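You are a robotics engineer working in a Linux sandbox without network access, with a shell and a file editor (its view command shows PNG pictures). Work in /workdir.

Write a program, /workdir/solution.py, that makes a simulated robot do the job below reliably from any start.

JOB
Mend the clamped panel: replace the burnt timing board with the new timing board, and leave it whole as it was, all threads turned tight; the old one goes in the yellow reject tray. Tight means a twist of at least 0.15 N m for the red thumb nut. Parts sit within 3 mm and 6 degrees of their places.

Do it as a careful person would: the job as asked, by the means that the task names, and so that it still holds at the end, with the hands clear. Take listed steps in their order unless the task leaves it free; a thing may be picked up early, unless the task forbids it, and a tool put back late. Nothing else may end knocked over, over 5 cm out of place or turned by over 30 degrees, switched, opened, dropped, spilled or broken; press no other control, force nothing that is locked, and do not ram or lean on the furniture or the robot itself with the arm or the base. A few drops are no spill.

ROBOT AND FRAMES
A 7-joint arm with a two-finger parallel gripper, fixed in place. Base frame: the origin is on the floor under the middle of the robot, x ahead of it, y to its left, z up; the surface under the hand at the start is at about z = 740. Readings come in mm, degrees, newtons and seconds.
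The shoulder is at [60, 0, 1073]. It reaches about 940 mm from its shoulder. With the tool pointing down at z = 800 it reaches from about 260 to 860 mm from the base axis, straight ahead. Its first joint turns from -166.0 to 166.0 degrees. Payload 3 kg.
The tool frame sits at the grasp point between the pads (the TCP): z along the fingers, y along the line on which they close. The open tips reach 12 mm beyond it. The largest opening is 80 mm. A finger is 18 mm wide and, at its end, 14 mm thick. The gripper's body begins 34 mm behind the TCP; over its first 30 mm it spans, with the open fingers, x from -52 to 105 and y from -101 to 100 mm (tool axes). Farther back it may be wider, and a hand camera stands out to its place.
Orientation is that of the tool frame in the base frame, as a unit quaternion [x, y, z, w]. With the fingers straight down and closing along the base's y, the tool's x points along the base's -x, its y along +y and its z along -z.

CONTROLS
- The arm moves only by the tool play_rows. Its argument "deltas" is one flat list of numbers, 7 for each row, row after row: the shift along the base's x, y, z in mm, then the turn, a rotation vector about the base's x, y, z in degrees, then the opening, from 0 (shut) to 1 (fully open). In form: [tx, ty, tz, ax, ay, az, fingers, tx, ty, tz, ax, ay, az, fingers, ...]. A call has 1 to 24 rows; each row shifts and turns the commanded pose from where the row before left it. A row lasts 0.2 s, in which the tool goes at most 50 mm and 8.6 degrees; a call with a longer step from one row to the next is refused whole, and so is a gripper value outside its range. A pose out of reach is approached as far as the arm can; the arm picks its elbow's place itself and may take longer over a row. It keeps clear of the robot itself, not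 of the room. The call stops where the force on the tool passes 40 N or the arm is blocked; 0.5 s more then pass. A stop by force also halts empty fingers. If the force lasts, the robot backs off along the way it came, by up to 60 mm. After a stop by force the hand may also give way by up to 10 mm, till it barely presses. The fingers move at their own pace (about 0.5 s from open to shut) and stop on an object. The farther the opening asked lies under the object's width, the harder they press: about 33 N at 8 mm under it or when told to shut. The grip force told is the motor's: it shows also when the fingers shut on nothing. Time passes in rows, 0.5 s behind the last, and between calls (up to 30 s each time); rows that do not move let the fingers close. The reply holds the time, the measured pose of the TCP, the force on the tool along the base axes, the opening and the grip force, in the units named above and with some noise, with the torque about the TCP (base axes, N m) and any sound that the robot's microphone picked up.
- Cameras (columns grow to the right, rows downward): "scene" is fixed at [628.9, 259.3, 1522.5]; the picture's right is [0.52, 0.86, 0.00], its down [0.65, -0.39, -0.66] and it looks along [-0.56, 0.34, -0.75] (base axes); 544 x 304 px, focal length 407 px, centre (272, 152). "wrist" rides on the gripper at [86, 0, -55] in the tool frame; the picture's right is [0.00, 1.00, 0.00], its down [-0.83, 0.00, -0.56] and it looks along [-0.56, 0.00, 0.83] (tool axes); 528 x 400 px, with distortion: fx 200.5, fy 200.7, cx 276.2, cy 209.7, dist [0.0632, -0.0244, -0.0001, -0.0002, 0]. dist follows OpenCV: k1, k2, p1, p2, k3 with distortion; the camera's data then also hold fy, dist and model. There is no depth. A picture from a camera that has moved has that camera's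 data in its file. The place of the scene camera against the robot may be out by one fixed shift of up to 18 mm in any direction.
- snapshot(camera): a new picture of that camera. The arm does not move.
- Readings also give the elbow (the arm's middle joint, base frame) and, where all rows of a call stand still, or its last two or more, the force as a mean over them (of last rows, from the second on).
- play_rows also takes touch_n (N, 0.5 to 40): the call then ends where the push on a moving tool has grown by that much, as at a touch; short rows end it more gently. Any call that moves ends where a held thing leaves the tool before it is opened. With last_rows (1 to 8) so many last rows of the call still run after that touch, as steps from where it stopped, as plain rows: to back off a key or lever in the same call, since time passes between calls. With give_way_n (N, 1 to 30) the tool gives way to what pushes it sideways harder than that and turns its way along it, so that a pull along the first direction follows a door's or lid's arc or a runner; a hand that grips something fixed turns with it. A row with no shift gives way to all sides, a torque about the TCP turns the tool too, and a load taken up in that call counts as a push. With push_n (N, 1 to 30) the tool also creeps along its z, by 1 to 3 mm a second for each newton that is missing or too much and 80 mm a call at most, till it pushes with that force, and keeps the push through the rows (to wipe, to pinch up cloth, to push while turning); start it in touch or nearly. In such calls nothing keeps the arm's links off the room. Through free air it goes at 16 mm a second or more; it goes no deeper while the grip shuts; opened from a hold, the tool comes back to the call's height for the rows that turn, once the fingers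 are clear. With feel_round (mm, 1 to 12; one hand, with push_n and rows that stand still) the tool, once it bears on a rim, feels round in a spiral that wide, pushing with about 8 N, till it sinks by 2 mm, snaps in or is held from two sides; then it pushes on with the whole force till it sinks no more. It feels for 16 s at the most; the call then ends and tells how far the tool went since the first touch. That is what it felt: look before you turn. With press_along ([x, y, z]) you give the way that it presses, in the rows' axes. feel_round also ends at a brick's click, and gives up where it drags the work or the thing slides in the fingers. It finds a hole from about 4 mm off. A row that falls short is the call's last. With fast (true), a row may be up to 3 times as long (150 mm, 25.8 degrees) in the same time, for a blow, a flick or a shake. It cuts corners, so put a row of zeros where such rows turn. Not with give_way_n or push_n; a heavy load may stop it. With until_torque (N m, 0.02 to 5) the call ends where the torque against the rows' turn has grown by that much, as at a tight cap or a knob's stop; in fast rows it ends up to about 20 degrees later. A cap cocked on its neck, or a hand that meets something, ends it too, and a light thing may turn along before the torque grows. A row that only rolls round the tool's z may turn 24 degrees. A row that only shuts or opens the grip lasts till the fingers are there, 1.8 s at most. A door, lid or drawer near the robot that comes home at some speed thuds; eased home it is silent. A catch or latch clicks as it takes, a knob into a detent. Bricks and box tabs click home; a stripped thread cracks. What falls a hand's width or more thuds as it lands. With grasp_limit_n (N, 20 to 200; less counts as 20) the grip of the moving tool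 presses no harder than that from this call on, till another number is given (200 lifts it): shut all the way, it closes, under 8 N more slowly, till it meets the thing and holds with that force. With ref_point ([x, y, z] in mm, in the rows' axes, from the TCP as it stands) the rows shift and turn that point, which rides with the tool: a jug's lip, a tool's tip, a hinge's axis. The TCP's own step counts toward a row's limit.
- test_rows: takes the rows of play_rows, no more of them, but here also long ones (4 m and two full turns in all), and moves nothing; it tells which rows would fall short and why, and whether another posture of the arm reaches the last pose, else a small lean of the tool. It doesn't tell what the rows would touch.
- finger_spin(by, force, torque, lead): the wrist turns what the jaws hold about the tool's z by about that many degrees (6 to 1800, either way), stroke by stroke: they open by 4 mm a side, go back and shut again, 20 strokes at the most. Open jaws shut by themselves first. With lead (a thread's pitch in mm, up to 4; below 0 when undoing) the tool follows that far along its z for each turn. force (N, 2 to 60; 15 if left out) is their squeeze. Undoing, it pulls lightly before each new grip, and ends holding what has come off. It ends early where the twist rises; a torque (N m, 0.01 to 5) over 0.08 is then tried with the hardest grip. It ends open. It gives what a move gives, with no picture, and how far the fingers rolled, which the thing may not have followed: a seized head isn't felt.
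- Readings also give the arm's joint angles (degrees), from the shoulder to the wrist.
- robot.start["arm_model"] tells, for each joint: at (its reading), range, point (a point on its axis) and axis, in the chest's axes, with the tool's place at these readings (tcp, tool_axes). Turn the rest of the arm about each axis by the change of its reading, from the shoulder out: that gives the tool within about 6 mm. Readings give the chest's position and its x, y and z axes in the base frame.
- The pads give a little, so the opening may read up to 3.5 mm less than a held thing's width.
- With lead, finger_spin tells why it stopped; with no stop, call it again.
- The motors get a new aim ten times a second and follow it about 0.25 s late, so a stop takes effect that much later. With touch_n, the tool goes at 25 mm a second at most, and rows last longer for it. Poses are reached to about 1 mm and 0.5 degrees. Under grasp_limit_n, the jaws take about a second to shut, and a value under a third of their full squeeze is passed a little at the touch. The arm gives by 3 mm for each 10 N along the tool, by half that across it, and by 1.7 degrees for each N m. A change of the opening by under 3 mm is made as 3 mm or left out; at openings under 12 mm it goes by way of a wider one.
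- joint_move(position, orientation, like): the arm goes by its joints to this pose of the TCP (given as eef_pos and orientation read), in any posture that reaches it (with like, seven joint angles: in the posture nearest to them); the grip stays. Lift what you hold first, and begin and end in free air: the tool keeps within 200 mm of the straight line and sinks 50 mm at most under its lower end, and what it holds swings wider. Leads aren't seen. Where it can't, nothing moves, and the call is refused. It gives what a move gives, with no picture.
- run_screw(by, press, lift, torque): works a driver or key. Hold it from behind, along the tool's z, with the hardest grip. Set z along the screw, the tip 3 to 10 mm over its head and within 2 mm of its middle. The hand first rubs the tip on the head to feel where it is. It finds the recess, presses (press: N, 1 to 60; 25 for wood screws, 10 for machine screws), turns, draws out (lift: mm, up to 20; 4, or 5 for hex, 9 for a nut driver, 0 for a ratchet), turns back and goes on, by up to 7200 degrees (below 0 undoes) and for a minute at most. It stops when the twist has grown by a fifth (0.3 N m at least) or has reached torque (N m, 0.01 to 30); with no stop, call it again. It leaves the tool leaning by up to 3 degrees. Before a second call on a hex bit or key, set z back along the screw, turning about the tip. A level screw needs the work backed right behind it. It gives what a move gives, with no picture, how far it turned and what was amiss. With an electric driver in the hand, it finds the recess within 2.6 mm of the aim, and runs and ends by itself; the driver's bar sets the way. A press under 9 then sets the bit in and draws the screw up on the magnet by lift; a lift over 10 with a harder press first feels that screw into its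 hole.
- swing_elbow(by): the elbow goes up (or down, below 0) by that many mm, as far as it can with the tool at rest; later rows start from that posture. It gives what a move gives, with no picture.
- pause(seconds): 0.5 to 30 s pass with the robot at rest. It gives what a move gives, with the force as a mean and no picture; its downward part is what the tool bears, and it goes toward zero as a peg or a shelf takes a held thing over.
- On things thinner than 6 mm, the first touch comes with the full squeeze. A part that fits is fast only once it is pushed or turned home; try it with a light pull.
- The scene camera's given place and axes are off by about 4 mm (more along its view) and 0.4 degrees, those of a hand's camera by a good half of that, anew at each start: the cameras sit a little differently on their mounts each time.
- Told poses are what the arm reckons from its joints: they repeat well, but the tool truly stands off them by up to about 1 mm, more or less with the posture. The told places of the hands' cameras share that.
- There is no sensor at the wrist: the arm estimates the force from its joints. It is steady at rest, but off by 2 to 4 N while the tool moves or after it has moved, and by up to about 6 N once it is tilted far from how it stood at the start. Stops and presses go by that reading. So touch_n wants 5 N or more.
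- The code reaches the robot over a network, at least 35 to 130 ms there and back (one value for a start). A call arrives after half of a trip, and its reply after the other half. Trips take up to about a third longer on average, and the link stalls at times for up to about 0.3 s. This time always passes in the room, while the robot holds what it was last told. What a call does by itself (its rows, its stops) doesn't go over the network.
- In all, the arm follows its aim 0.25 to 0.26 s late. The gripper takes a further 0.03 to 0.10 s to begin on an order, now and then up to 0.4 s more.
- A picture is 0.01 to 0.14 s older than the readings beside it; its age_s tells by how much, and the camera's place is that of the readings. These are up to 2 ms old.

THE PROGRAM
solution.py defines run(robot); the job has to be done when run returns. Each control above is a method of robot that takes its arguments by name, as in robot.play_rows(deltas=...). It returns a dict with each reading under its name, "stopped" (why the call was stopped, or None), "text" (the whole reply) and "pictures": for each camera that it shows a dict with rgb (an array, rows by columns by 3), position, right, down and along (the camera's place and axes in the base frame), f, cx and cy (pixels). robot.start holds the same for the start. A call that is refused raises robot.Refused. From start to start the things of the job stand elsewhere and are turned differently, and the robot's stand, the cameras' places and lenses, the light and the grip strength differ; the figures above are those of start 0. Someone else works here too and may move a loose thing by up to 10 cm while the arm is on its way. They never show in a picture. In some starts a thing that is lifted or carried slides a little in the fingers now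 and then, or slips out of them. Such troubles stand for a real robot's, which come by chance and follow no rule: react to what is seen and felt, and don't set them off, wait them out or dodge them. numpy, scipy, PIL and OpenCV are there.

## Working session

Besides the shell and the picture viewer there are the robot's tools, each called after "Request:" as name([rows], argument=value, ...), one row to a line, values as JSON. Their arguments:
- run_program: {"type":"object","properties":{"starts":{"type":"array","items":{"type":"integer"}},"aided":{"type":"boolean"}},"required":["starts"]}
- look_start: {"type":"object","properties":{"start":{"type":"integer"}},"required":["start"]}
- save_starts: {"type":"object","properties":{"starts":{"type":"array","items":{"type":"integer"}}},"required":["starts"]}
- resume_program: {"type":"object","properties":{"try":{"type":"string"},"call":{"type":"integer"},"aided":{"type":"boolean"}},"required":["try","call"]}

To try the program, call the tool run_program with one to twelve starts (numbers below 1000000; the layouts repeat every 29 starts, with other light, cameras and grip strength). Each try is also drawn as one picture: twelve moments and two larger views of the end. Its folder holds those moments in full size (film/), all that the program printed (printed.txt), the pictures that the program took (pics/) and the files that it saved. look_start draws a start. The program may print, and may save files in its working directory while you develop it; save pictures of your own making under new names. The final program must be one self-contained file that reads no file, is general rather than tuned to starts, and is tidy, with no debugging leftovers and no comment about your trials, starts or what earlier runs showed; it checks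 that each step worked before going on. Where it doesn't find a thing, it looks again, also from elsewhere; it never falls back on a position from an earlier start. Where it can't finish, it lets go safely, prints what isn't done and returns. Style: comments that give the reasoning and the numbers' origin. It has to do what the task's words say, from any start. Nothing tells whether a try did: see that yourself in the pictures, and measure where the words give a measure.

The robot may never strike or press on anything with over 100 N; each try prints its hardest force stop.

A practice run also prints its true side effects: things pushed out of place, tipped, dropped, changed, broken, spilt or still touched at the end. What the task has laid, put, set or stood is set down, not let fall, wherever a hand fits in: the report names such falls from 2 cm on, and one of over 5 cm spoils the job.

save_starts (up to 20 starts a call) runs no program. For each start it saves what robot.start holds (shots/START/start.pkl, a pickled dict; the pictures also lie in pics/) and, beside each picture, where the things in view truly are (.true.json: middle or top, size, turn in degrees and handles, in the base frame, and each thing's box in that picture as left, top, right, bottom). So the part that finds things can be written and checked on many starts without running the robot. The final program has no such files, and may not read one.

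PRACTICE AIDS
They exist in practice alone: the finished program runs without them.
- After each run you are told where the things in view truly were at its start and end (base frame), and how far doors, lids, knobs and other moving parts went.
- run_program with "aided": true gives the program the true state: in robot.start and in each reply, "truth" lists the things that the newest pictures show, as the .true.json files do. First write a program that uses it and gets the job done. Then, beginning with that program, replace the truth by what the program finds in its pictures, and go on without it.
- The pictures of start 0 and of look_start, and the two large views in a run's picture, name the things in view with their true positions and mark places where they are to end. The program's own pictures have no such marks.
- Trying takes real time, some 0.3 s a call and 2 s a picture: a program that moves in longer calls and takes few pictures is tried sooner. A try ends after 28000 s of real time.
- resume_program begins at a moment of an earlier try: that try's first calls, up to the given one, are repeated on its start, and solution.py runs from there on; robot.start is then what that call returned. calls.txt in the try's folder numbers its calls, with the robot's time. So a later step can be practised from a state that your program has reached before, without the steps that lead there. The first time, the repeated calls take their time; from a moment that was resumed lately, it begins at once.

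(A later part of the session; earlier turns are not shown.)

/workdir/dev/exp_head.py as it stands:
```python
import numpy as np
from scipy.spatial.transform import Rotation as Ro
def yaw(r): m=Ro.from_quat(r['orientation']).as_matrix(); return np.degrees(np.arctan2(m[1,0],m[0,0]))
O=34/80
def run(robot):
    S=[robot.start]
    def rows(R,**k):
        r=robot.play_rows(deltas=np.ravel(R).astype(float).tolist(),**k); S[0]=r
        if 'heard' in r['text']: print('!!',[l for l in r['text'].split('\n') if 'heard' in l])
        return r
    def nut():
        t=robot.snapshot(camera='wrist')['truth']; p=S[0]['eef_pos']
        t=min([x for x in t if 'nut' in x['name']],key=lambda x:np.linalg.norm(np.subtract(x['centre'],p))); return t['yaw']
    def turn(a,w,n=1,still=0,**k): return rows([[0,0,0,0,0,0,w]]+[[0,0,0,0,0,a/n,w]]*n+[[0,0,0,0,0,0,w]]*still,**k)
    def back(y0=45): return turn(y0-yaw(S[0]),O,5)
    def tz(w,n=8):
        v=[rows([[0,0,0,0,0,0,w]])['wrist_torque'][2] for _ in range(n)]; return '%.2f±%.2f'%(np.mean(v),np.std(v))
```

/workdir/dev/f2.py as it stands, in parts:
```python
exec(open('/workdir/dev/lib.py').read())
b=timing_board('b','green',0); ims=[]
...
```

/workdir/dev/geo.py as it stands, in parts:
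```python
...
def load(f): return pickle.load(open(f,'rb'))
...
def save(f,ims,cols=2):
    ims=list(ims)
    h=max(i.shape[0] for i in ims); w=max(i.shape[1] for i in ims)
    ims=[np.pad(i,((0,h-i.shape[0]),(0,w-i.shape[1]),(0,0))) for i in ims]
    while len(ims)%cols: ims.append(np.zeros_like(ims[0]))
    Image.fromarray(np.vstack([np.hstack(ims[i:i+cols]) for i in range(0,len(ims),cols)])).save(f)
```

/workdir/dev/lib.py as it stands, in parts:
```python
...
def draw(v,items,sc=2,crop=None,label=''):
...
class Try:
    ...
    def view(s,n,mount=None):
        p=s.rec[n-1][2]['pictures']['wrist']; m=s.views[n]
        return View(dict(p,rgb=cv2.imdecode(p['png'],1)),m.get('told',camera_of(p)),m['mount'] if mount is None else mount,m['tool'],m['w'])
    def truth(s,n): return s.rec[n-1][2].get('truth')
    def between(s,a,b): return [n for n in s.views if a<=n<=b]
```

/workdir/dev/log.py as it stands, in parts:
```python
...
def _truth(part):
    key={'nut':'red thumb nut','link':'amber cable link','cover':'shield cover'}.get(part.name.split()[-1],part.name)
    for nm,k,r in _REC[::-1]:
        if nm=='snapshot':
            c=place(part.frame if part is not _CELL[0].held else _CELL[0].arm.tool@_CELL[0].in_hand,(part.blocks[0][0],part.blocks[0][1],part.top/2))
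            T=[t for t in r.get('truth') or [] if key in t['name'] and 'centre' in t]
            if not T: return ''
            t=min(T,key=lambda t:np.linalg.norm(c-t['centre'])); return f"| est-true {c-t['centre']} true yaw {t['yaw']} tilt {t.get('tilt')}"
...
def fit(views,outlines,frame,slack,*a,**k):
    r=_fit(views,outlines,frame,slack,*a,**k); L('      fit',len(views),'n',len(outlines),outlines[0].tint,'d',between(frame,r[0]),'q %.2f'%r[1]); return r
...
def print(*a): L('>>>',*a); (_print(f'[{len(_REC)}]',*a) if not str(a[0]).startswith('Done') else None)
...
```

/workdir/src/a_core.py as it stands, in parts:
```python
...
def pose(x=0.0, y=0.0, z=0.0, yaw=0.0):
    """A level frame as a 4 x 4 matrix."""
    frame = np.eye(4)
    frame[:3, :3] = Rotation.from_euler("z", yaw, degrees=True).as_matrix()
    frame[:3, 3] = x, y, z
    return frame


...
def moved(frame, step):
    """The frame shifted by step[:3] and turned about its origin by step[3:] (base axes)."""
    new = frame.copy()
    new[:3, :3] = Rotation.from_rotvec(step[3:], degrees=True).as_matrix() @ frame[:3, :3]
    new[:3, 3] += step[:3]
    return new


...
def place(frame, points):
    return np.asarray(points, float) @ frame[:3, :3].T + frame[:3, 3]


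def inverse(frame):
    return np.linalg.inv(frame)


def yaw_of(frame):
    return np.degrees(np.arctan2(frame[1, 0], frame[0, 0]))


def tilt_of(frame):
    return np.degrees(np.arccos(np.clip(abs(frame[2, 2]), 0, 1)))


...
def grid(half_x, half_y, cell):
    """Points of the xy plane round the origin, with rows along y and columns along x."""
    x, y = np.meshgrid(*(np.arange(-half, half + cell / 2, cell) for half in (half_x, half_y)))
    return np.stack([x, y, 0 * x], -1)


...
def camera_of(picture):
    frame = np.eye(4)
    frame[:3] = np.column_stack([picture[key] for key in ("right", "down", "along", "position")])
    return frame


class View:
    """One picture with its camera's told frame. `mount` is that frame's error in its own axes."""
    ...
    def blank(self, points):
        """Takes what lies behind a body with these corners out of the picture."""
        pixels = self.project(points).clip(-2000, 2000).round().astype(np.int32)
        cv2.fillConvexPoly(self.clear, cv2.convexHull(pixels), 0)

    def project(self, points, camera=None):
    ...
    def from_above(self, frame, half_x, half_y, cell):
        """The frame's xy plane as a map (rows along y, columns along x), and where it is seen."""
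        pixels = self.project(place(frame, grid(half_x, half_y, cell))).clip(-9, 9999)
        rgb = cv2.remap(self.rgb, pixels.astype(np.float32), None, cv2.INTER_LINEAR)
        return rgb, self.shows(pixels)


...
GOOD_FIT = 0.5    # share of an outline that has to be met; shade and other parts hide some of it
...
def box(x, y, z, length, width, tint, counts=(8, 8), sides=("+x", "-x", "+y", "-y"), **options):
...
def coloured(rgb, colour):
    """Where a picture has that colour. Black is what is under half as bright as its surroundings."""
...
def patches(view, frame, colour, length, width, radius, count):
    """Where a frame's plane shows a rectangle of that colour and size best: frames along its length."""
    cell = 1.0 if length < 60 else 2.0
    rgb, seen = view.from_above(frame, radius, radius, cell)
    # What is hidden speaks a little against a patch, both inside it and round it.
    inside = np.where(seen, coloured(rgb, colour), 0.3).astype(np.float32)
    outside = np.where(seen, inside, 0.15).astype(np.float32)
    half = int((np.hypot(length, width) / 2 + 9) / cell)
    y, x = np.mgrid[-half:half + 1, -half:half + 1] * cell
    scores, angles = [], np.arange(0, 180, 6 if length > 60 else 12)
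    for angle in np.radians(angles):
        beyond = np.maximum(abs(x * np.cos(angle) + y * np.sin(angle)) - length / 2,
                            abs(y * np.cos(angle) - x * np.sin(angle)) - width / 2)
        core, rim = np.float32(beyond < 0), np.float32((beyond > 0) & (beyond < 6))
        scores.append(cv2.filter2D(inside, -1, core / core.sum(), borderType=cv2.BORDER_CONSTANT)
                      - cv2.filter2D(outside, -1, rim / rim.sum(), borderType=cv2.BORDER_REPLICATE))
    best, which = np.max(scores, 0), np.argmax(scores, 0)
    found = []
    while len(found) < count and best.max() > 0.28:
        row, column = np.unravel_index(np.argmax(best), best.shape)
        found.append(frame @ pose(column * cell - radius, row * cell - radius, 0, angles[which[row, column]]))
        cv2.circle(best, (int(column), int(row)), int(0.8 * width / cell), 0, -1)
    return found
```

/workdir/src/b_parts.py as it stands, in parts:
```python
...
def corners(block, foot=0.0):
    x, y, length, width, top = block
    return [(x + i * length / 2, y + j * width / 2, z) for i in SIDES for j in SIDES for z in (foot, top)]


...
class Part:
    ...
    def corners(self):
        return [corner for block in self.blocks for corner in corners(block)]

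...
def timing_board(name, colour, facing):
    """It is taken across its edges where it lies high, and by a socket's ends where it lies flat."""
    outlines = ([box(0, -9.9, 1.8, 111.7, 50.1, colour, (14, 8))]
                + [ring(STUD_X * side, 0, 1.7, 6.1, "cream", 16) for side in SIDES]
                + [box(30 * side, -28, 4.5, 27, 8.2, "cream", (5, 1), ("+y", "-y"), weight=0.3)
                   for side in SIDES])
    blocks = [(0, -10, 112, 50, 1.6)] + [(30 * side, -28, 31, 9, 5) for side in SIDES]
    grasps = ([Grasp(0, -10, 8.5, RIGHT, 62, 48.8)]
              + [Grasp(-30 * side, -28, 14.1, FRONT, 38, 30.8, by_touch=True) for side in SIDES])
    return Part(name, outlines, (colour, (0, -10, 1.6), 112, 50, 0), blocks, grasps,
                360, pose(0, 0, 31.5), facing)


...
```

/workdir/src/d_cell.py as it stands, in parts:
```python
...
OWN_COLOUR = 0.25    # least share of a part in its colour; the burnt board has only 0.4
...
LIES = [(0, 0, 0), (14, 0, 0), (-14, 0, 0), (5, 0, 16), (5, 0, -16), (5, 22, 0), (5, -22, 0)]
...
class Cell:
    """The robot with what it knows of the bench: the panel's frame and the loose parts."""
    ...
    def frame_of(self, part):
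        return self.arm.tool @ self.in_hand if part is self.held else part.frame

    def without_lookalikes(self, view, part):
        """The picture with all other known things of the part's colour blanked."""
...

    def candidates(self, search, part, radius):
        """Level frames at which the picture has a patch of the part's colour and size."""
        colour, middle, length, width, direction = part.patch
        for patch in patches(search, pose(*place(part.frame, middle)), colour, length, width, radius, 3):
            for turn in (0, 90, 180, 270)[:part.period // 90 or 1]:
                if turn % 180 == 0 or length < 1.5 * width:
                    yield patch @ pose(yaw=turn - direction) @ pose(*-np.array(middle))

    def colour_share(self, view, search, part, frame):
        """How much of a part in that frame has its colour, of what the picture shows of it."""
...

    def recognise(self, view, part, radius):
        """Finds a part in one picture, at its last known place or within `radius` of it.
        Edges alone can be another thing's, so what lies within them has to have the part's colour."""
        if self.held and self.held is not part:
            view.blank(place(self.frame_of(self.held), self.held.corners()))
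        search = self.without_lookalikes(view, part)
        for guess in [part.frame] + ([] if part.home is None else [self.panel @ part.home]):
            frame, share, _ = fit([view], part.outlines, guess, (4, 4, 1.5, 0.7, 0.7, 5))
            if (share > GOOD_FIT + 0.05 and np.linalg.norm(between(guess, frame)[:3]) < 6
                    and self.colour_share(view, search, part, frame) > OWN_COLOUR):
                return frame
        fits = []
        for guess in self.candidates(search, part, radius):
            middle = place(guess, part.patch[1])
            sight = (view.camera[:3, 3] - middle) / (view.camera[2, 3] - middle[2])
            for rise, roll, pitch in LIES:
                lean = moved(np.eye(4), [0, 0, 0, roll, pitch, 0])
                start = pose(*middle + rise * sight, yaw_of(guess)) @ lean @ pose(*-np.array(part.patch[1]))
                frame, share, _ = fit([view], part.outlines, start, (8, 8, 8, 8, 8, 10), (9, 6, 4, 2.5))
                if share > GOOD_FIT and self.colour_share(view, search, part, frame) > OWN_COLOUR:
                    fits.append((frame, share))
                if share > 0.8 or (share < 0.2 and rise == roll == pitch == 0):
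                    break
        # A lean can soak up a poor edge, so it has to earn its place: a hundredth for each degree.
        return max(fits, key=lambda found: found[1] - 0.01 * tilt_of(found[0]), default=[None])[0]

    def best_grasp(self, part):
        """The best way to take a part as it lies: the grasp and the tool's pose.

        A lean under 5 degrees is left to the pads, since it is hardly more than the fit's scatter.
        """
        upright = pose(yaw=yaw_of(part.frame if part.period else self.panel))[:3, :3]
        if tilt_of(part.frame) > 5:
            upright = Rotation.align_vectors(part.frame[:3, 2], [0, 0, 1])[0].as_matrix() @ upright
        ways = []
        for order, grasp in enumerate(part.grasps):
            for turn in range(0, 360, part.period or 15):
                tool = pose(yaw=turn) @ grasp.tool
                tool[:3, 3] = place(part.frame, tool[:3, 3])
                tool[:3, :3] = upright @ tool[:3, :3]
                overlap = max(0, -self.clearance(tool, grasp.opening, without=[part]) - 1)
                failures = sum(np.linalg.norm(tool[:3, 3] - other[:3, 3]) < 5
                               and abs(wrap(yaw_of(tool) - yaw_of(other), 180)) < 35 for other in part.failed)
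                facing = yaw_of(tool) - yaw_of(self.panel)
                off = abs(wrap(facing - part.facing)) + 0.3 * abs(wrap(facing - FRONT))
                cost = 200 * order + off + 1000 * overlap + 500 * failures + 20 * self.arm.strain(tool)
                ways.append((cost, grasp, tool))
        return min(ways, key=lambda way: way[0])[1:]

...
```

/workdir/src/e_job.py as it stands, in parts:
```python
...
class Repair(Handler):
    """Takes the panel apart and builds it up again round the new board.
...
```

```bash
cd /workdir && for f in runs/*/log.txt; do grep -v "      fit" $f | awk -v f=$(basename $(dirname $f)) '/INJECT/{inj=NR} / holds /{h=$1 $2} /slipped out/{ if (!(inj && NR-inj<4)) print f, h, $0}' | cut -c1-130; done | tail -20
```

```text
014_start0 [1660s] [167 280s] >>> take off the shield cover: it slipped out of the fingers; trying again
014_start0 [2250s] [227 364s] >>> lay the burnt board in the reject tray: it slipped out of the fingers; trying again
015_start1 [232359s] [234 363s] >>> fit the new timing board: it slipped out of the fingers; trying again
016_start9 [345552s] [346 554s] >>> While trying to put the shield cover on: it slipped out of the fingers.
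017_start1 [559762s] [590 799s] >>> While trying to tighten the left thumb nut: it slipped out of the fingers.
027_start17 [253382s] [263 395s] >>> While trying to fit the new timing board: it slipped out of the fingers.
027_start8 [310489s] [311 492s] >>> While trying to put the shield cover on: it slipped out of the fingers.
028_start39 [326485s] [328 490s] >>> While trying to put the shield cover on: it slipped out of the fingers.
028_start43 [247400s] [249 404s] >>> While trying to fit the new timing board: it slipped out of the fingers.
034_start61 [378562s] [379 564s] >>> While trying to plug in the right cable link: it slipped out of the fingers.
034_start61 [412603s] [413 606s] >>> While trying to plug in the right cable link: it slipped out of the fingers.
034_start61 [426618s] [427 621s] >>> While trying to plug in the right cable link: it slipped out of the fingers.
035_start75 [215344s] [217 348s] >>> While trying to take off the right cable link: it slipped out of the fingers.
035_start77 [322512s] [324 517s] >>> While trying to fit the new timing board: it slipped out of the fingers.
```

```bash
cd /workdir && ls runs | awk -F_ '{print $1}' | uniq -c | tr '\n' ' '; echo; cat > dev/falls.py <<'E'
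exec(open('/workdir/dev/lib.py').read())
import re,os
def key(n): return {'nut':'red thumb nut','link':'amber cable link','cover':'shield cover'}.get(n.split()[-1],n)
for run in sys.argv[1:]:
  for d in sorted(glob.glob(f'/workdir/runs/{run}_*/log.txt')):
    name=d.split('/')[-2]; t=Try(name); held=None; out=[]
    for line in open(d):
        m=re.match(r'\[(\d+) \d+s\] holds (.*?) g (\d)',line)
        if m: held=m[2]
        m=re.match(r'\[(\d+) \d+s\] >>> While trying to (\w+).*slipped out',line)
        if m and held:
            n=int(m[1]); ns=[k for k in t.views if k>n][:1]
            if not ns: continue
            V=t.views[ns[0]]; T=[x for x in t.truth(ns[0]) or [] if key(held) in x['name'] and 'centre' in x]
            if not T: out.append((held[-5:],m[2],'?')); continue
            x=min(T,key=lambda x:np.linalg.norm(V['parts'][held][:3,3]-x['centre']))
            out.append('%s/%s %s t%d'%(held[-5:].split()[-1],m[2][:3],place(inverse(V['panel']),x['centre']).round().astype(int).tolist(),x['tilt']))
    print(name[-2:],'; '.join(map(str,out)).replace(', ',','))
E
python dev/falls.py 034
```

```text
      1 002       1 003       1 004       1 005       1 006       1 007       1 008       1 009       1 010       1 011       1 012       1 013       1 014       4 015       8 016       5 017       5 018       2 019       2 020       2 021       2 022       1 023       2 024       1 025       2 026      12 027      12 028       1 029       1 030       1 031       1 032       1 033      10 034      10 035 
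58 nut/tak [-80,-77,26] t0; link/tak [-14,-53,35] t7; board/lay [128,22,24] t2; board/fit [144,-129,11] t9; nut/tig [-99,-124,6] t0
59 nut/tak [-13,-139,6] t180
60 board/fit [276,-158,21] t0; cover/put [-73,-192,14] t3; nut/tig [-100,-126,6] t0
61 nut/tak [-56,-24,56] t3; link/tak [30,-40,41] t0; board/lay [160,20,24] t2; link/plu [58,-166,4] t0; link/plu [-30,-40,40] t0; link/plu [-30,-40,40] t0; link/plu [-30,-40,40] t0; link/plu [-30,-40,40] t0
62 cover/tak [-70,-166,20] t10
63 cover/tak [-22,-115,27] t19
65 link/tak [14,-130,4] t180; board/lay [1,-9,35] t0; board/fit [170,-107,15] t31
66 nut/tak [8,-59,56] t0; nut/tak [-76,-78,31] t90
67 cover/tak [-10,-38,52] t13; link/plu [-30,-40,41] t0; nut/tig [-79,-81,27] t0; nut/tig [11,-59,56] t0
68 nut/tak [-35,-125,9] t0
```

```bash
cd /workdir && cat > dev/fallen.py <<'E'
exec(open('/workdir/dev/lib.py').read())
import re,os,time
def key(n): return {'nut':'red thumb nut','link':'amber cable link','cover':'shield cover'}.get(n.split()[-1],n)
def gather(runs):
    S=[]
    for run in runs:
      for d in sorted(glob.glob(f'/workdir/runs/{run}_*/log.txt')):
        name=d.split('/')[-2]; t=Try(name); held=None; start=None
        for line in open(d):
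            m=re.match(r'\[(\d+) \d+s\] holds (.*?) g (\d)',line)
            if m: held=m[2]
            m=re.match(r'\[(\d+) \d+s\] >>> While trying to (\w+).*slipped out',line)
            if m and held: start=int(m[1])
            m=re.match(r'\[(\d+) \d+s\] (located|>>> Stopped)',line)
            if m and start:
                for i,n in enumerate(t.between(start+1,int(m[1]))[:3]):
                    V=t.views[n]; T=[x for x in t.truth(n) or [] if key(held) in x['name'] and 'centre' in x]
                    if not T or V['parts'][held] is None: continue
                    x=min(T,key=lambda x:np.linalg.norm(V['parts'][held][:3,3]-x['centre']))
                    S.append(dict(run=name,n=n,i=i,part=held,pic=t.rec[n-1][2]['pictures']['wrist'],V=V,true=x))
                start=None
    return S
def view_of(s):
    p=s['pic']; m=s['V']; return View(dict(p,rgb=cv2.imdecode(p['png'],1)),m.get('told',camera_of(p)),m['mount'],m['tool'],m['w'])
def cell_of(V):
    class R(Repair):
        pass
    old=Cell.__init__
    def init(s,robot,parts): s.parts=parts; s.held=None
    Cell.__init__=init; c=Repair(None); Cell.__init__=old
    c.panel=V['panel']
    for p in c.parts: p.frame=V['parts'].get(p.name)
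    return c
def one(s):
    c=cell_of(s['V']); p=[p for p in c.parts if p.name==s['part']][0]; p.astray=True
    t0=time.time(); F=c.recognise(view_of(s),p,200 if s['i']==0 else 120); dt=time.time()-t0
    x=s['true']
    if F is None: return s,None,None,dt
    e=np.linalg.norm(place(F,(p.blocks[0][0],p.blocks[0][1],p.top/2))-x['centre'])
    return s,e,tilt_of(F)-x['tilt'],dt
if __name__=='__main__':
    f='/workdir/dev/fallen.pkl'
    if len(sys.argv)>1: pickle.dump(gather(sys.argv[1:]),open(f,'wb'))
    S=pickle.load(open(f,'rb'))
    from multiprocessing import Pool
    R=Pool(2).map(one,S)
    bad=0
    for s,e,dt,T in R:
        if s['true']['tilt']>80: continue
        if e is None or e>(6 if s['i']==0 else 3) or abs(dt)>(10 if s['i']==0 else 5):
            bad+=1; print(s['run'],s['n'],s['i'],s['part'],'tilt',s['true']['tilt'],'NONE' if e is None else 'e %.1f dt %.0f'%(e,dt))
    print(bad,'of',len(R),'mean time %.1f'%np.mean([r[3] for r in R]))
E
OMP_NUM_THREADS=1 python dev/fallen.py 027 028 034 035
```

```text
027_start17 268 1 new timing board tilt 0 e 5.9 dt 7
034_start58 169 0 left thumb nut tilt 0 e 2.3 dt 12
034_start58 171 1 left thumb nut tilt 0 e 1.5 dt 12
034_start58 443 1 left thumb nut tilt 0 e 1.7 dt 6
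034_start60 253 0 new timing board tilt 0 e 8.0 dt 13
034_start60 255 1 new timing board tilt 0 e 11.8 dt 2
034_start61 175 1 left thumb nut tilt 3 e 2.4 dt 8
034_start61 271 0 burnt timing board tilt 2 NONE
034_start61 367 0 right cable link tilt 0 e 124.4 dt 31
034_start61 369 1 right cable link tilt 0 e 107.1 dt 10
034_start61 382 0 right cable link tilt 0 e 123.5 dt 28
034_start61 384 1 right cable link tilt 0 NONE
034_start61 386 2 right cable link tilt 0 e 107.6 dt 11
034_start61 416 0 right cable link tilt 0 NONE
034_start61 418 1 right cable link tilt 0 e 106.7 dt 10
034_start61 430 0 right cable link tilt 0 e 104.6 dt 39
034_start61 432 1 right cable link tilt 0 NONE
034_start61 434 2 right cable link tilt 0 NONE
034_start65 230 1 left cable link tilt 0 e 61.3 dt 26
034_start66 98 0 right thumb nut tilt 0 e 6.9 dt 7
034_start67 363 0 left thumb nut tilt 0 e 8.6 dt 4
034_start68 178 0 left thumb nut tilt 0 NONE
034_start68 180 1 left thumb nut tilt 0 NONE
034_start68 182 2 left thumb nut tilt 0 NONE
035_start64 292 0 new timing board tilt 0 e 12.5 dt 16
035_start64 294 1 new timing board tilt 0 e 8.0 dt 10
035_start64 296 2 new timing board tilt 0 e 7.9 dt 10
035_start70 236 0 burnt timing board tilt 1 NONE
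035_start70 238 1 burnt timing board tilt 1 NONE
035_start70 240 2 burnt timing board tilt 1 NONE
035_start71 257 0 burnt timing board tilt 2 e 8.2 dt 9
035_start73 252 0 burnt timing board tilt 27 NONE
035_start74 261 0 burnt timing board tilt 2 e 19.0 dt 17
035_start74 263 1 burnt timing board tilt 2 e 10.8 dt 8
035_start74 265 2 burnt timing board tilt 2 e 9.4 dt 7
035_start76 257 0 burnt timing board tilt 2 NONE
035_start76 297 0 new timing board tilt 0 e 5.9 dt 11
035_start76 299 1 new timing board tilt 0 NONE
035_start77 267 0 burnt timing board tilt 2 e 8.2 dt 10
035_start77 308 0 new timing board tilt 0 e 15.1 dt 4
035_start77 310 1 new timing board tilt 0 NONE
41 of 134 mean time 0.3
```

```bash
cd /workdir && cp -r src /tmp/src_035 && python - <<'E'
import re
p='src/d_cell.py'; s=open(p).read()
a=s.index('    def recognise(self, view, part, radius):'); b=s.index('    def best_grasp(self, part):')
new='''    def by_silhouette(self, search, part, guess):
        """A guess, moved till the part covers the blot of its colour that lies there. The blot is
        filled in, so that no inner edge misleads the fit and it can reach far."""
        mask = np.uint8(coloured(search.rgb, part.patch[0])) & search.clear
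        labels = cv2.connectedComponents(cv2.morphologyEx(mask, cv2.MORPH_CLOSE, np.ones((3, 3), np.uint8)))[1]
        pixels = search.project(place(guess, part.outlines[0].points))
        inside = cv2.fillConvexPoly(0 * mask, cv2.convexHull(pixels.clip(-2000, 2000).astype(np.int32)), 1)
        counts = np.bincount(labels[(inside & mask) > 0], minlength=2)
        blot = np.isin(labels, np.flatnonzero(counts > 0.1 * counts.max())) & (mask > 0)
        if not blot.any():
            return guess
        filled = cv2.fillConvexPoly(0 * mask, cv2.convexHull(cv2.findNonZero(np.uint8(blot))), 100)
        sketch = copy.copy(search)
        sketch.tints = {part.outlines[0].tint: cv2.GaussianBlur(np.float32(filled), (0, 0), 1)}
        lean = 5 if part.small else 20
        return fit([sketch], part.outlines[:1], guess, (25, 25, 25, lean, lean, 15), (30, 20, 12, 6))[0]

    def recognise(self, view, part, radius):
        """Finds a part in one picture, at its last known place or within `radius` of it.
        Edges alone can be another thing's, so what lies within them has to have the part's colour."""
        if self.held and self.held is not part:
            view.blank(place(self.frame_of(self.held), self.held.corners()))
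        search = self.without_lookalikes(view, part)
        fits = []

        def try_out(guess, *options):
            frame, share, _ = fit([view], part.outlines, guess, *options)
            if share < GOOD_FIT or self.colour_share(view, search, part, frame) < OWN_COLOUR:
                return 0.0
            # A lean can soak up a poor edge, the more easily the smaller the part, so it counts against a fit.
            fits.append((share - 0.3 * tilt_of(frame) / part.patch[2], frame))
            return share

        for guess in [part.frame] + ([] if part.home is None else [self.panel @ part.home]):
            if (try_out(guess, (4, 4, 1.5, 0.7, 0.7, 5)) > GOOD_FIT + 0.05 and not part.astray
                    and np.linalg.norm(between(guess, fits[-1][1])[:3]) < 6):
                return fits[-1][1]
        for guess in self.candidates(search, part, radius):
            middle = place(guess, part.patch[1])
            sight = (view.camera[:3, 3] - middle) / (view.camera[2, 3] - middle[2])
            starts = [pose(*middle + rise * sight, yaw_of(guess)) @ moved(np.eye(4), [0, 0, 0, roll, pitch, 0])
                      @ pose(*-np.array(part.patch[1])) for rise, roll, pitch in LIES]
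            for start in [self.by_silhouette(search, part, guess)] + starts:
                try_out(start, (8, 8, 8, 8, 8, 10), (9, 6, 4, 2.5))
        return max(fits, key=lambda found: found[0], default=(0, None))[1]

'''
open(p,'w').write(s[:a]+new+s[b:])
E
OMP_NUM_THREADS=1 python dev/fallen.py
```

```text
034_start60 253 0 new timing board tilt 0 e 8.0 dt 13
034_start61 367 0 right cable link tilt 0 e 148.4 dt 33
034_start61 369 1 right cable link tilt 0 e 156.4 dt 23
034_start61 382 0 right cable link tilt 0 e 164.0 dt 24
034_start61 384 1 right cable link tilt 0 e 148.7 dt 37
034_start61 386 2 right cable link tilt 0 e 156.0 dt 23
034_start61 416 0 right cable link tilt 0 e 165.5 dt 24
034_start61 418 1 right cable link tilt 0 e 156.5 dt 22
034_start61 430 0 right cable link tilt 0 e 166.7 dt 23
034_start61 432 1 right cable link tilt 0 NONE
034_start61 434 2 right cable link tilt 0 NONE
034_start65 230 1 left cable link tilt 0 e 61.3 dt 26
034_start66 98 0 right thumb nut tilt 0 e 6.9 dt 7
034_start68 178 0 left thumb nut tilt 0 NONE
034_start68 180 1 left thumb nut tilt 0 NONE
034_start68 182 2 left thumb nut tilt 0 NONE
035_start73 252 0 burnt timing board tilt 27 NONE
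035_start76 297 0 new timing board tilt 0 e 11.2 dt 15
18 of 134 mean time 0.8
```

```bash
cd /workdir && cat > dev/f3.py <<'E'
__name__='x'
exec(open('/workdir/dev/fallen.py').read())
import sys
S=pickle.load(open('/workdir/dev/fallen.pkl','rb')); ims=[]
for a in sys.argv[1:]:
    r,n=a.split(':'); s=[s for s in S if s['run'].endswith(r) and s['n']==int(n)][0]
    c=cell_of(s['V']); p=[p for p in c.parts if p.name==s['part']][0]; p.astray=True; v=view_of(s)
    F=c.recognise(v,p,200 if s['i']==0 else 120)
    im=draw(v,[] if F is None else [(p.outlines,F)],1,None,a)
    u=v.project(np.array(s['true']['centre'])); cv2.circle(im,tuple(int(x) for x in u),24,(255,0,255),1)
    if F is not None: print(a,fit([v],p.outlines,F,(1,1,1,1,1,1),(2.5,))[1],c.colour_share(v,c.without_lookalikes(v,p),p,F),(inverse(c.panel)@F)[:3,3])
    ims.append(im)
save('pics/m.png',ims,3)
E
python dev/f3.py 61:367 61:418 65:230 68:180 73:252 76:297
```

```text
61:367 0.925 0.9858247422680413 [  23.88 -146.53  -48.49]
61:418 0.95 0.9948453608247423 [  13.05 -169.77  -36.44]
65:230 0.875 0.9896907216494846 [   1.51 -121.75  -31.37]
76:297 0.59375 0.596875 [229.68 -96.46   6.81]
```

View /workdir/pics/m.png

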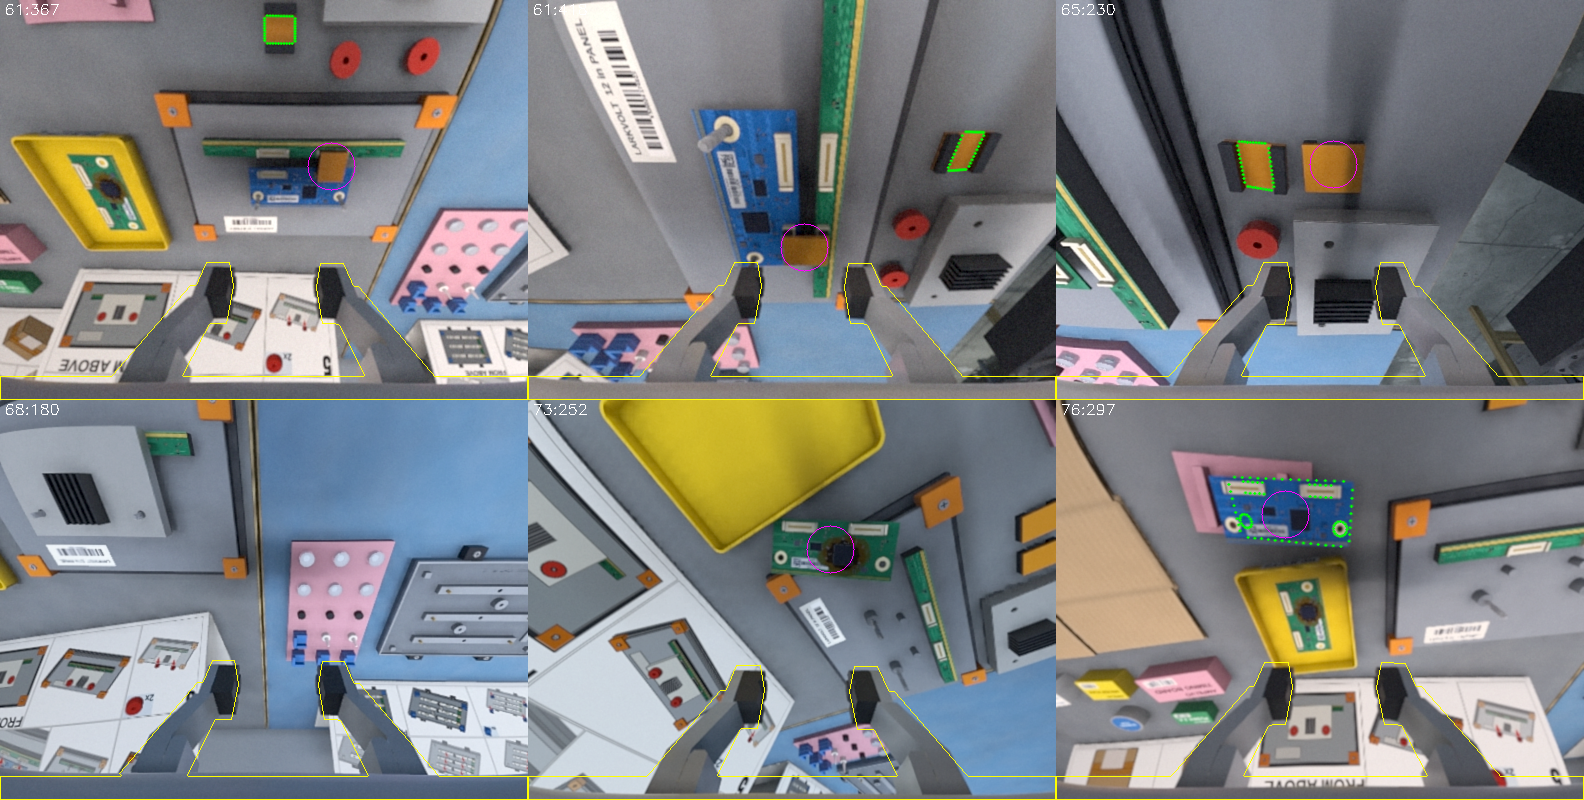

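```bash
cd /workdir && cat > dev/f4.py <<'E'
__name__='x'
exec(open('/workdir/dev/fallen.py').read())
S=pickle.load(open('/workdir/dev/fallen.pkl','rb')); ims=[]
for a in sys.argv[1:]:
    r,n=a.split(':'); s=[s for s in S if s['run'].endswith(r) and s['n']==int(n)][0]
    c=cell_of(s['V']); p=[p for p in c.parts if p.name==s['part']][0]; p.astray=True; v=view_of(s)
    se=c.without_lookalikes(v,p); G=list(c.candidates(se,p,200))
    u=v.project(np.array(s['true']['centre'])); crop=(max(0,u[0]-90),max(0,u[1]-60),u[0]+90,u[1]+60)
    m=copy.copy(v); m.rgb=np.repeat((coloured(v.rgb,p.patch[0])&(se.clear>0))[...,None]*200.,3,2).astype(np.float32)
    print(a,len(G))
    ims+= [draw(v,[(p.outlines[:1],g) for g in G[:1]],3,crop,a),draw(m,[(p.outlines[:1],c.by_silhouette(se,p,g)) for g in G[:1]],3,crop)]
save('pics/m.png',ims,2)
E
python dev/f4.py 73:252 76:297 60:253
```

```text
73:252 2
76:297 4
60:253 6
```

View /workdir/pics/m.png

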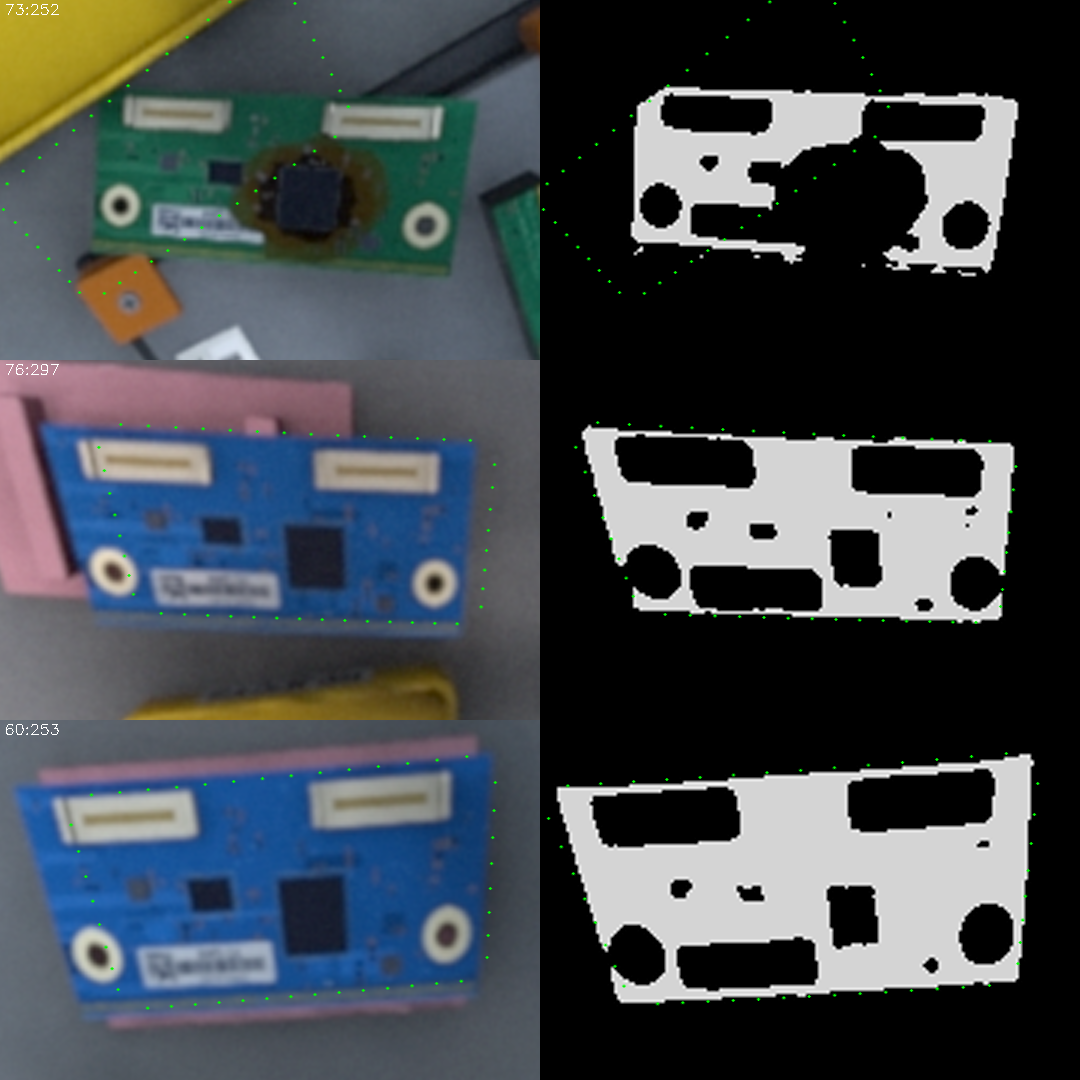

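```bash
cd /workdir && python - <<'E'
p='src/a_core.py'; s=open(p).read()
s=s.replace('''    # What is hidden speaks a little against a patch, both inside it and round it.
    inside = np.where(seen, coloured(rgb, colour), 0.3).astype(np.float32)
''','''    mask = np.uint8(coloured(rgb, colour) & seen)
    if length > 60:  # fills in what a board carries: chips, a label, and a burn mark 35 mm wide
        mask = cv2.morphologyEx(mask, cv2.MORPH_CLOSE, cv2.getStructuringElement(cv2.MORPH_ELLIPSE, (21, 21)))
    # What is hidden speaks a little against a patch, both inside it and round it.
    inside = np.where(seen, mask, 0.3).astype(np.float32)
''')
open(p,'w').write(s)
p='src/d_cell.py'; s=open(p).read()
s=s.replace('''            if share < GOOD_FIT or self.colour_share(view, search, part, frame) < OWN_COLOUR:
                return 0.0
''','''            if (share < GOOD_FIT or place(frame, part.patch[1])[2] < self.panel[2, 3] - 8
                    or self.colour_share(view, search, part, frame) < OWN_COLOUR):
                return 0.0
''')
open(p,'w').write(s)
E
cat > dev/f5.py <<'E'
__name__='x'
exec(open('/workdir/dev/fallen.py').read())
S=pickle.load(open('/workdir/dev/fallen.pkl','rb')); ims=[]
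_fit=fit
def fit(v,o,f,*a):
    r=_fit(v,o,f,*a)
    if r[1]>.35: print('  ',len(o),(inverse(c.panel)@f)[:3,3].round(),'t%.0f'%tilt_of(f),'->',(inverse(c.panel)@r[0])[:3,3].round(),'y%.0f t%.0f q%.2f'%(yaw_of(r[0]),tilt_of(r[0]),r[1]))
    return r
for a in sys.argv[1:]:
    r,n=a.split(':'); s=[s for s in S if s['run'].endswith(r) and s['n']==int(n)][0]
    c=cell_of(s['V']); p=[p for p in c.parts if p.name==s['part']][0]; p.astray=True; v=view_of(s)
    print(a,place(inverse(c.panel),s['true']['centre']),s['true']['yaw']); c.recognise(v,p,200)
E
python dev/f5.py 76:297 | head -30;  OMP_NUM_THREADS=1 python dev/fallen.py
```

```text
76:297 [ 230.14 -107.05   20.3 ] -54.0
   1 [ 227. -116.    4.] t0 -> [ 228. -118.   20.] y126 t14 q0.89
   5 [ 228. -118.   20.] t14 -> [ 228. -118.   23.] y126 t18 q0.36
   5 [ 227. -116.    4.] t0 -> [ 227. -116.   -4.] y127 t5 q0.42
   5 [ 224. -118.   18.] t0 -> [ 228. -118.   19.] y126 t16 q0.35
   5 [ 230. -114.  -10.] t0 -> [ 227. -115.   -5.] y127 t7 q0.45
   5 [ 225. -116.    9.] t16 -> [ 227. -116.   -1.] y127 t6 q0.41
   5 [ 226. -116.   13.] t22 -> [ 227. -116.    6.] y127 t7 q0.41
   5 [ 226. -115.    5.] t22 -> [ 228. -117.    9.] y126 t32 q0.46
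   1 [230. -96.   4.] t0 -> [231. -99.  15.] y-54 t14 q0.89
   5 [231. -99.  15.] t14 -> [231. -98.  13.] y-54 t14 q0.53
   5 [230. -96.   4.] t0 -> [231. -98.  12.] y-54 t12 q0.66
   5 [227. -98.  18.] t0 -> [231. -98.  14.] y-54 t13 q0.57
   5 [233. -94. -10.] t0 -> [230. -96.   6.] y-53 t14 q0.59
   5 [229. -97.   9.] t16 -> [230. -96.   7.] y-53 t15 q0.64
   5 [230. -97.   9.] t16 -> [232. -97.  19.] y-54 t1 q0.86
   5 [229. -97.  13.] t22 -> [232. -97.  19.] y-54 t2 q0.90
   5 [229. -98.   5.] t22 -> [231. -98.  14.] y-53 t14 q0.59
   1 [ 186. -108.    4.] t0 -> [ 186. -109.    2.] y126 t2 q0.41
   1 [189. -89.   4.] t0 -> [189. -90.   2.] y-54 t2 q0.41
   1 [ 268. -123.    4.] t0 -> [ 268. -123.    2.] y127 t2 q0.45
   5 [ 266. -122.    5.] t22 -> [ 259. -122.    7.] y126 t31 q0.36
   1 [ 271. -103.    4.] t0 -> [ 271. -103.    2.] y-53 t2 q0.45
034_start60 253 0 new timing board tilt 0 e 8.0 dt 13
034_start61 367 0 right cable link tilt 0 e 120.9 dt 3
034_start61 369 1 right cable link tilt 0 e 132.3 dt 31
034_start61 382 0 right cable link tilt 0 e 129.4 dt 37
034_start61 384 1 right cable link tilt 0 e 125.1 dt 55
034_start61 386 2 right cable link tilt 0 e 132.4 dt 32
034_start61 416 0 right cable link tilt 0 e 130.8 dt 38
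034_start61 418 1 right cable link tilt 0 e 132.6 dt 31
034_start61 430 0 right cable link tilt 0 e 131.4 dt 37
034_start61 432 1 right cable link tilt 0 NONE
034_start61 434 2 right cable link tilt 0 NONE
034_start65 230 1 left cable link tilt 0 e 43.5 dt 12
034_start66 98 0 right thumb nut tilt 0 e 6.9 dt 7
034_start68 178 0 left thumb nut tilt 0 NONE
034_start68 180 1 left thumb nut tilt 0 NONE
034_start68 182 2 left thumb nut tilt 0 NONE
16 of 134 mean time 1.0
```

```bash
cd /workdir && python - <<'E'
p='src/d_cell.py'; s=open(p).read()
a=s.index('    def candidates(self'); b=s.index('    def recognise(self')
new='''    def guesses(self, search, part, radius):
        """Frames from which to look for a part: round each patch of its colour and size."""
        colour, middle, length, width, direction = part.patch
        for patch in patches(search, pose(*place(part.frame, middle)), colour, length, width, radius, 3):
            sight = search.camera[:3, 3] - patch[:3, 3]
            lies = [moved(patch, np.r_[rise * sight / sight[2], patch[:3, :2] @ lean]) for rise, *lean in LIES]
            for lie in [fit_silhouette(search, patch, colour, length, width)] + lies:
                for turn in (0, 90, 180, 270)[:part.period // 90 or 1]:
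                    if turn % 180 == 0 or length < 1.5 * width:
                        yield lie @ pose(yaw=turn - direction) @ pose(*-np.array(middle))

    def colour_share(self, view, search, part, frame):
        """How much of a part in that frame has its colour, of what the picture shows of it."""
        colour, middle, length, width, direction = part.patch
        plane = frame @ pose(*middle, direction)
        rgb, own = search.from_above(plane, length, length, 1.0)
        inside = np.all(abs(grid(length, length, 1.0)[..., :2]) < (length / 2, width / 2), -1)
        inside &= view.from_above(plane, length, length, 1.0)[1]
        return np.sum(coloured(rgb, colour) & own & inside) / (inside.sum() + 1)

'''
s=s[:a]+new+s[b:]
a=s.index('        for guess in self.candidates('); b=s.index('        return max(fits, key')
s=s[:a]+'''        for guess in self.guesses(search, part, radius):
            try_out(guess, (8, 8, 8, 8, 8, 10), (9, 6, 4, 2.5))
'''+s[b:]
open(p,'w').write(s)
open('src/a_core.py','a').write('''

def fit_silhouette(view, patch, colour, length, width):
    """Moves and tilts a patch's frame till the rectangle covers the blot of that colour which lies
    there. The blot is filled in, so that no inner edge misleads the fit and it can reach far."""
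    outline = box(0, 0, 0, length, width, "blot")
    mask = np.uint8(coloured(view.rgb, colour)) & view.clear
    labels = cv2.connectedComponents(cv2.morphologyEx(mask, cv2.MORPH_CLOSE, np.ones((3, 3), np.uint8)))[1]
    pixels = view.project(place(patch, outline.points)).clip(-2000, 2000).astype(np.int32)
    counts = np.bincount(labels[cv2.fillConvexPoly(0 * mask, cv2.convexHull(pixels), 1) & mask > 0], minlength=1)
    blot = cv2.findNonZero(np.isin(labels, np.flatnonzero(counts > 0.1 * counts.max())) & mask)
    if blot is None:
        return patch
    sketch = copy.copy(view)
    filled = cv2.fillConvexPoly(0 * mask, cv2.convexHull(blot), 100)
    sketch.tints = {"blot": cv2.GaussianBlur(np.float32(filled), (0, 0), 1)}
    return fit([sketch], [outline], patch, (25, 25, 25, length / 5, length / 5, 15), (30, 20, 12, 6))[0]
''')
p='src/b_parts.py'; s=open(p).read()
s=s.replace('(colour, (0, -10, 1.6), 112, 50, 0)','(colour, (0, -12.3, 1.6), 111, 45, 0)')
open(p,'w').write(s)
E
OMP_NUM_THREADS=1 python dev/fallen.py | grep -v 034_start61
```

```text
034_start65 230 1 left cable link tilt 0 e 43.5 dt 12
034_start66 98 0 right thumb nut tilt 0 e 6.9 dt 7
034_start68 178 0 left thumb nut tilt 0 NONE
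034_start68 180 1 left thumb nut tilt 0 NONE
034_start68 182 2 left thumb nut tilt 0 NONE
035_start76 301 2 new timing board tilt 0 e 4.0 dt 1
17 of 134 mean time 1.0
```

```bash
cd /workdir && W=175 dev/lg 035_start73 "^\[521 " | grep -v settled | sed -n '1,40p' | cut -c1-175
```

```text
[521 787s] located left cable link [57.8 -165.74 -0.91 0.08 1.94] | est-true [0.61 0.31 0.88] true yaw 0.0 tilt 0
[523 789s] spots right cable link [[18.0, -204.0], [264.0, -146.0], [36.0, -126.0]]
[525 793s] located right cable link [22.56 -163.52 -0.18 0.36 0.2 ] | est-true [0.32 0.41 1.56] true yaw 0.0 tilt 0
[529 798s] feel short 0.2 p [204.6 499.1 756.5] F [1.2, 2.5, 0.9]
[531 799s] holds right cable link g 0 w 30.4 in [-0.3 -0. 15.7] sight [-0.2 -0. 15.2 0.7 2.7] TRUE in hand [-0.5 0.1 10.5] yaw -1 tilt 1
[534 806s] feel short -1.3 p [200.6 459.1 755.6] F [0.4, -1.2, -0.7]
[538 811s] located left cable link [57.8 -165.88 -0.95 0.2 1.84] | est-true [0.61 0.17 0.84] true yaw 0.0 tilt 0
[542 816s] feel short -0.6 p [239.4 496.8 754.5] F [1.7, 1.6, -2.3]
[544 817s] holds left cable link g 0 w 25.3 in [-1. -0.3 14.8] sight [-1.5 -0.3 14.2 -89.7 2.9] TRUE in hand [-0.2 -0.5 9.6] yaw 89 tilt 0
[547 822s] hold check left cable link doubt 1.0 sight [-1.5 -0.3 14.2 -89.7 2.9] TRUE in hand [-0.7 0. 9.9] yaw 90 tilt 0
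[547 822s] lined up; tool home [150.17 621.9 791.08 -89.6 0.04]
[552 828s] feel short -0.6 p [150.1 622.2 790.5] F [0.3, 0.2, 1.4]
[553 832s] . {'touch_n': 22} p [150.1, 622.7, 790.5] F [0.3, -0.8, 1.8] Tz 0.08 w 25.3  22: the force on the tool changed by as much as was ask [] 
[556 835s] hold check left cable link doubt 0.7 sight [-1.5 -0.3 14.2 -89.7 2.9] TRUE in hand [-0.8 0.3 9.7] yaw 90 tilt 0
[556 835s] lined up; tool home [150. 621.83 791.24 -89.6 0.04]
[560 840s] feel short -0.6 p [150.5 622.3 790.6] F [0.9, 0.2, -1.4]
[561 844s] . {'touch_n': 22} p [150.4, 622.5, 790.5] F [1.4, -0.8, 2.3] Tz -0.13 w 25.3  22: the force on the tool changed by as much as was ask [] 
[564 847s] hold check left cable link doubt 0.8 sight [-1.5 -0.3 14.2 -89.7 2.9] TRUE in hand [-0. 0.1 9.6] yaw 90 tilt 0
[564 847s] lined up; tool home [150.11 622. 791.26 -89.64 0.04]
[567 851s] feel short -0.7 p [149.7 622.3 790.6] F [2.5, 0.4, -1.7]
[568 856s] . {'touch_n': 22} p [149.8, 622.3, 790.5] F [2.1, -0.4, 1.1] Tz -0.18 w 25.3  24: the force on the tool changed by as much as was ask [] 
[571 858s] hold check left cable link doubt 1.1 sight [-1.5 -0.3 14.2 -89.7 2.9] TRUE in hand [-1.1 0.4 10. ] yaw 90 tilt 0
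[571 858s] lined up; tool home [150.36 621.89 791.27 -89.6 0.07]
[573 861s] feel short -0.9 p [150.5 622.4 790.4] F [0.7, -0.4, -0.2]
[574 866s] . {'touch_n': 22} p [150.3, 622.8, 790.4] F [-0.1, 0.7, 1.7] Tz -0.04 w 25.3  21: the force on the tool changed by as much as was ask [] 
[577 868s] hold check left cable link doubt 1.2 sight [-1.5 -0.3 14.2 -89.7 2.9] TRUE in hand [-0.3 0.7 9.8] yaw 90 tilt 1
[577 868s] lined up; tool home [150.15 622.03 791.18 -89.55 0.07]
[579 872s] feel short -0.6 p [150.1 622.2 790.6] F [1.9, 1.0, -0.6]
[580 877s] . {'touch_n': 22} p [150.1, 622.3, 790.5] F [1.8, 0.9, 2.1] Tz -0.09 w 25.3  23: the force on the tool changed by as much as was ask [] 
[583 879s] hold check left cable link doubt 0.9 sight [-1.5 -0.3 14.2 -89.7 2.9] TRUE in hand [-0.7 -0.1 9.6] yaw 90 tilt 0
[583 879s] lined up; tool home [150.16 621.79 791.29 -89.6 0.05]
[589 885s] feel short -1.0 p [149.9 622.9 790.3] F [1.2, 0.8, 3.3]
[590 890s] . {'touch_n': 22} p [150.1, 622.9, 790.6] F [0.9, 0.5, -2.1] Tz -0.14 w 25.3  21: the force on the tool changed by as much as was ask [] 
[593 892s] hold check left cable link doubt 0.9 sight [-1.5 -0.3 14.2 -89.7 2.9] TRUE in hand [-0.5 0.4 10. ] yaw 90 tilt 0
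[593 892s] lined up; tool home [150.24 621.84 791.18 -89.61 0.05]
[596 896s] feel short -0.5 p [150.1 621.9 790.7] F [0.9, 1.8, 2.5]
[597 900s] . {'touch_n': 22} p [150.3, 622.0, 790.7] F [0.5, 3.5, 1.0] Tz -0.02 w 25.3  19: the force on the tool changed by as much as was ask [] 
[598 902s] >>> While trying to plug in the left cable link: the left cable link doesn't go in.
[600 905s] spots left cable link [[58.0, -166.0], [82.0, -140.0], [34.0, -140.0]]
[602 912s] feel short -1.7 p [240.2 495.9 754.4] F [2.1, 1.8, 0.6]
```

```bash
cd /workdir && sed -n '550,556p' runs/035_start73/calls.txt | cut -c1-120; cat dev/exp_head.py > solution.py; cat >> solution.py <<'E'
    def tr():
        t=robot.snapshot(camera='wrist')['truth']; print([(x['name'][-10:],x['centre'],x['yaw'],x['tilt']) for x in t if ('link' in x['name'] or 'new' in x['name']) and 'centre' in x])
    tr()
    for lim in (26,32,38):
        r=rows([[0,0,-.5,0,0,0,0]]*24,touch_n=lim); r=rows([[0,0,-.5,0,0,0,0]]*10,touch_n=lim) if not r['stopped'] else r
        print(lim,r['eef_pos'],r['ft_force'],r['stopped']); tr()
    rows([[0,0,0,0,0,0,.45]]); rows([[0,0,5,0,0,0,.45]]*4); tr(); rows([[0,0,0,0,0,0,0]])
    r=rows([[0,0,-1.5,0,0,0,0]]*16,touch_n=25); print(r['eef_pos'],r['ft_force'],r['stopped'])
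    rows([[0,0,10,0,0,0,0]]*4); rows([[0,0,0,0,0,0,1]]); tr()
E
```

```text
550 824.5 s play_rows
551 825.5 s play_rows
552 827.6 s play_rows
553 832.5 s play_rows
554 833.7 s play_rows
555 834.7 s play_rows
556 834.8 s snapshot
```

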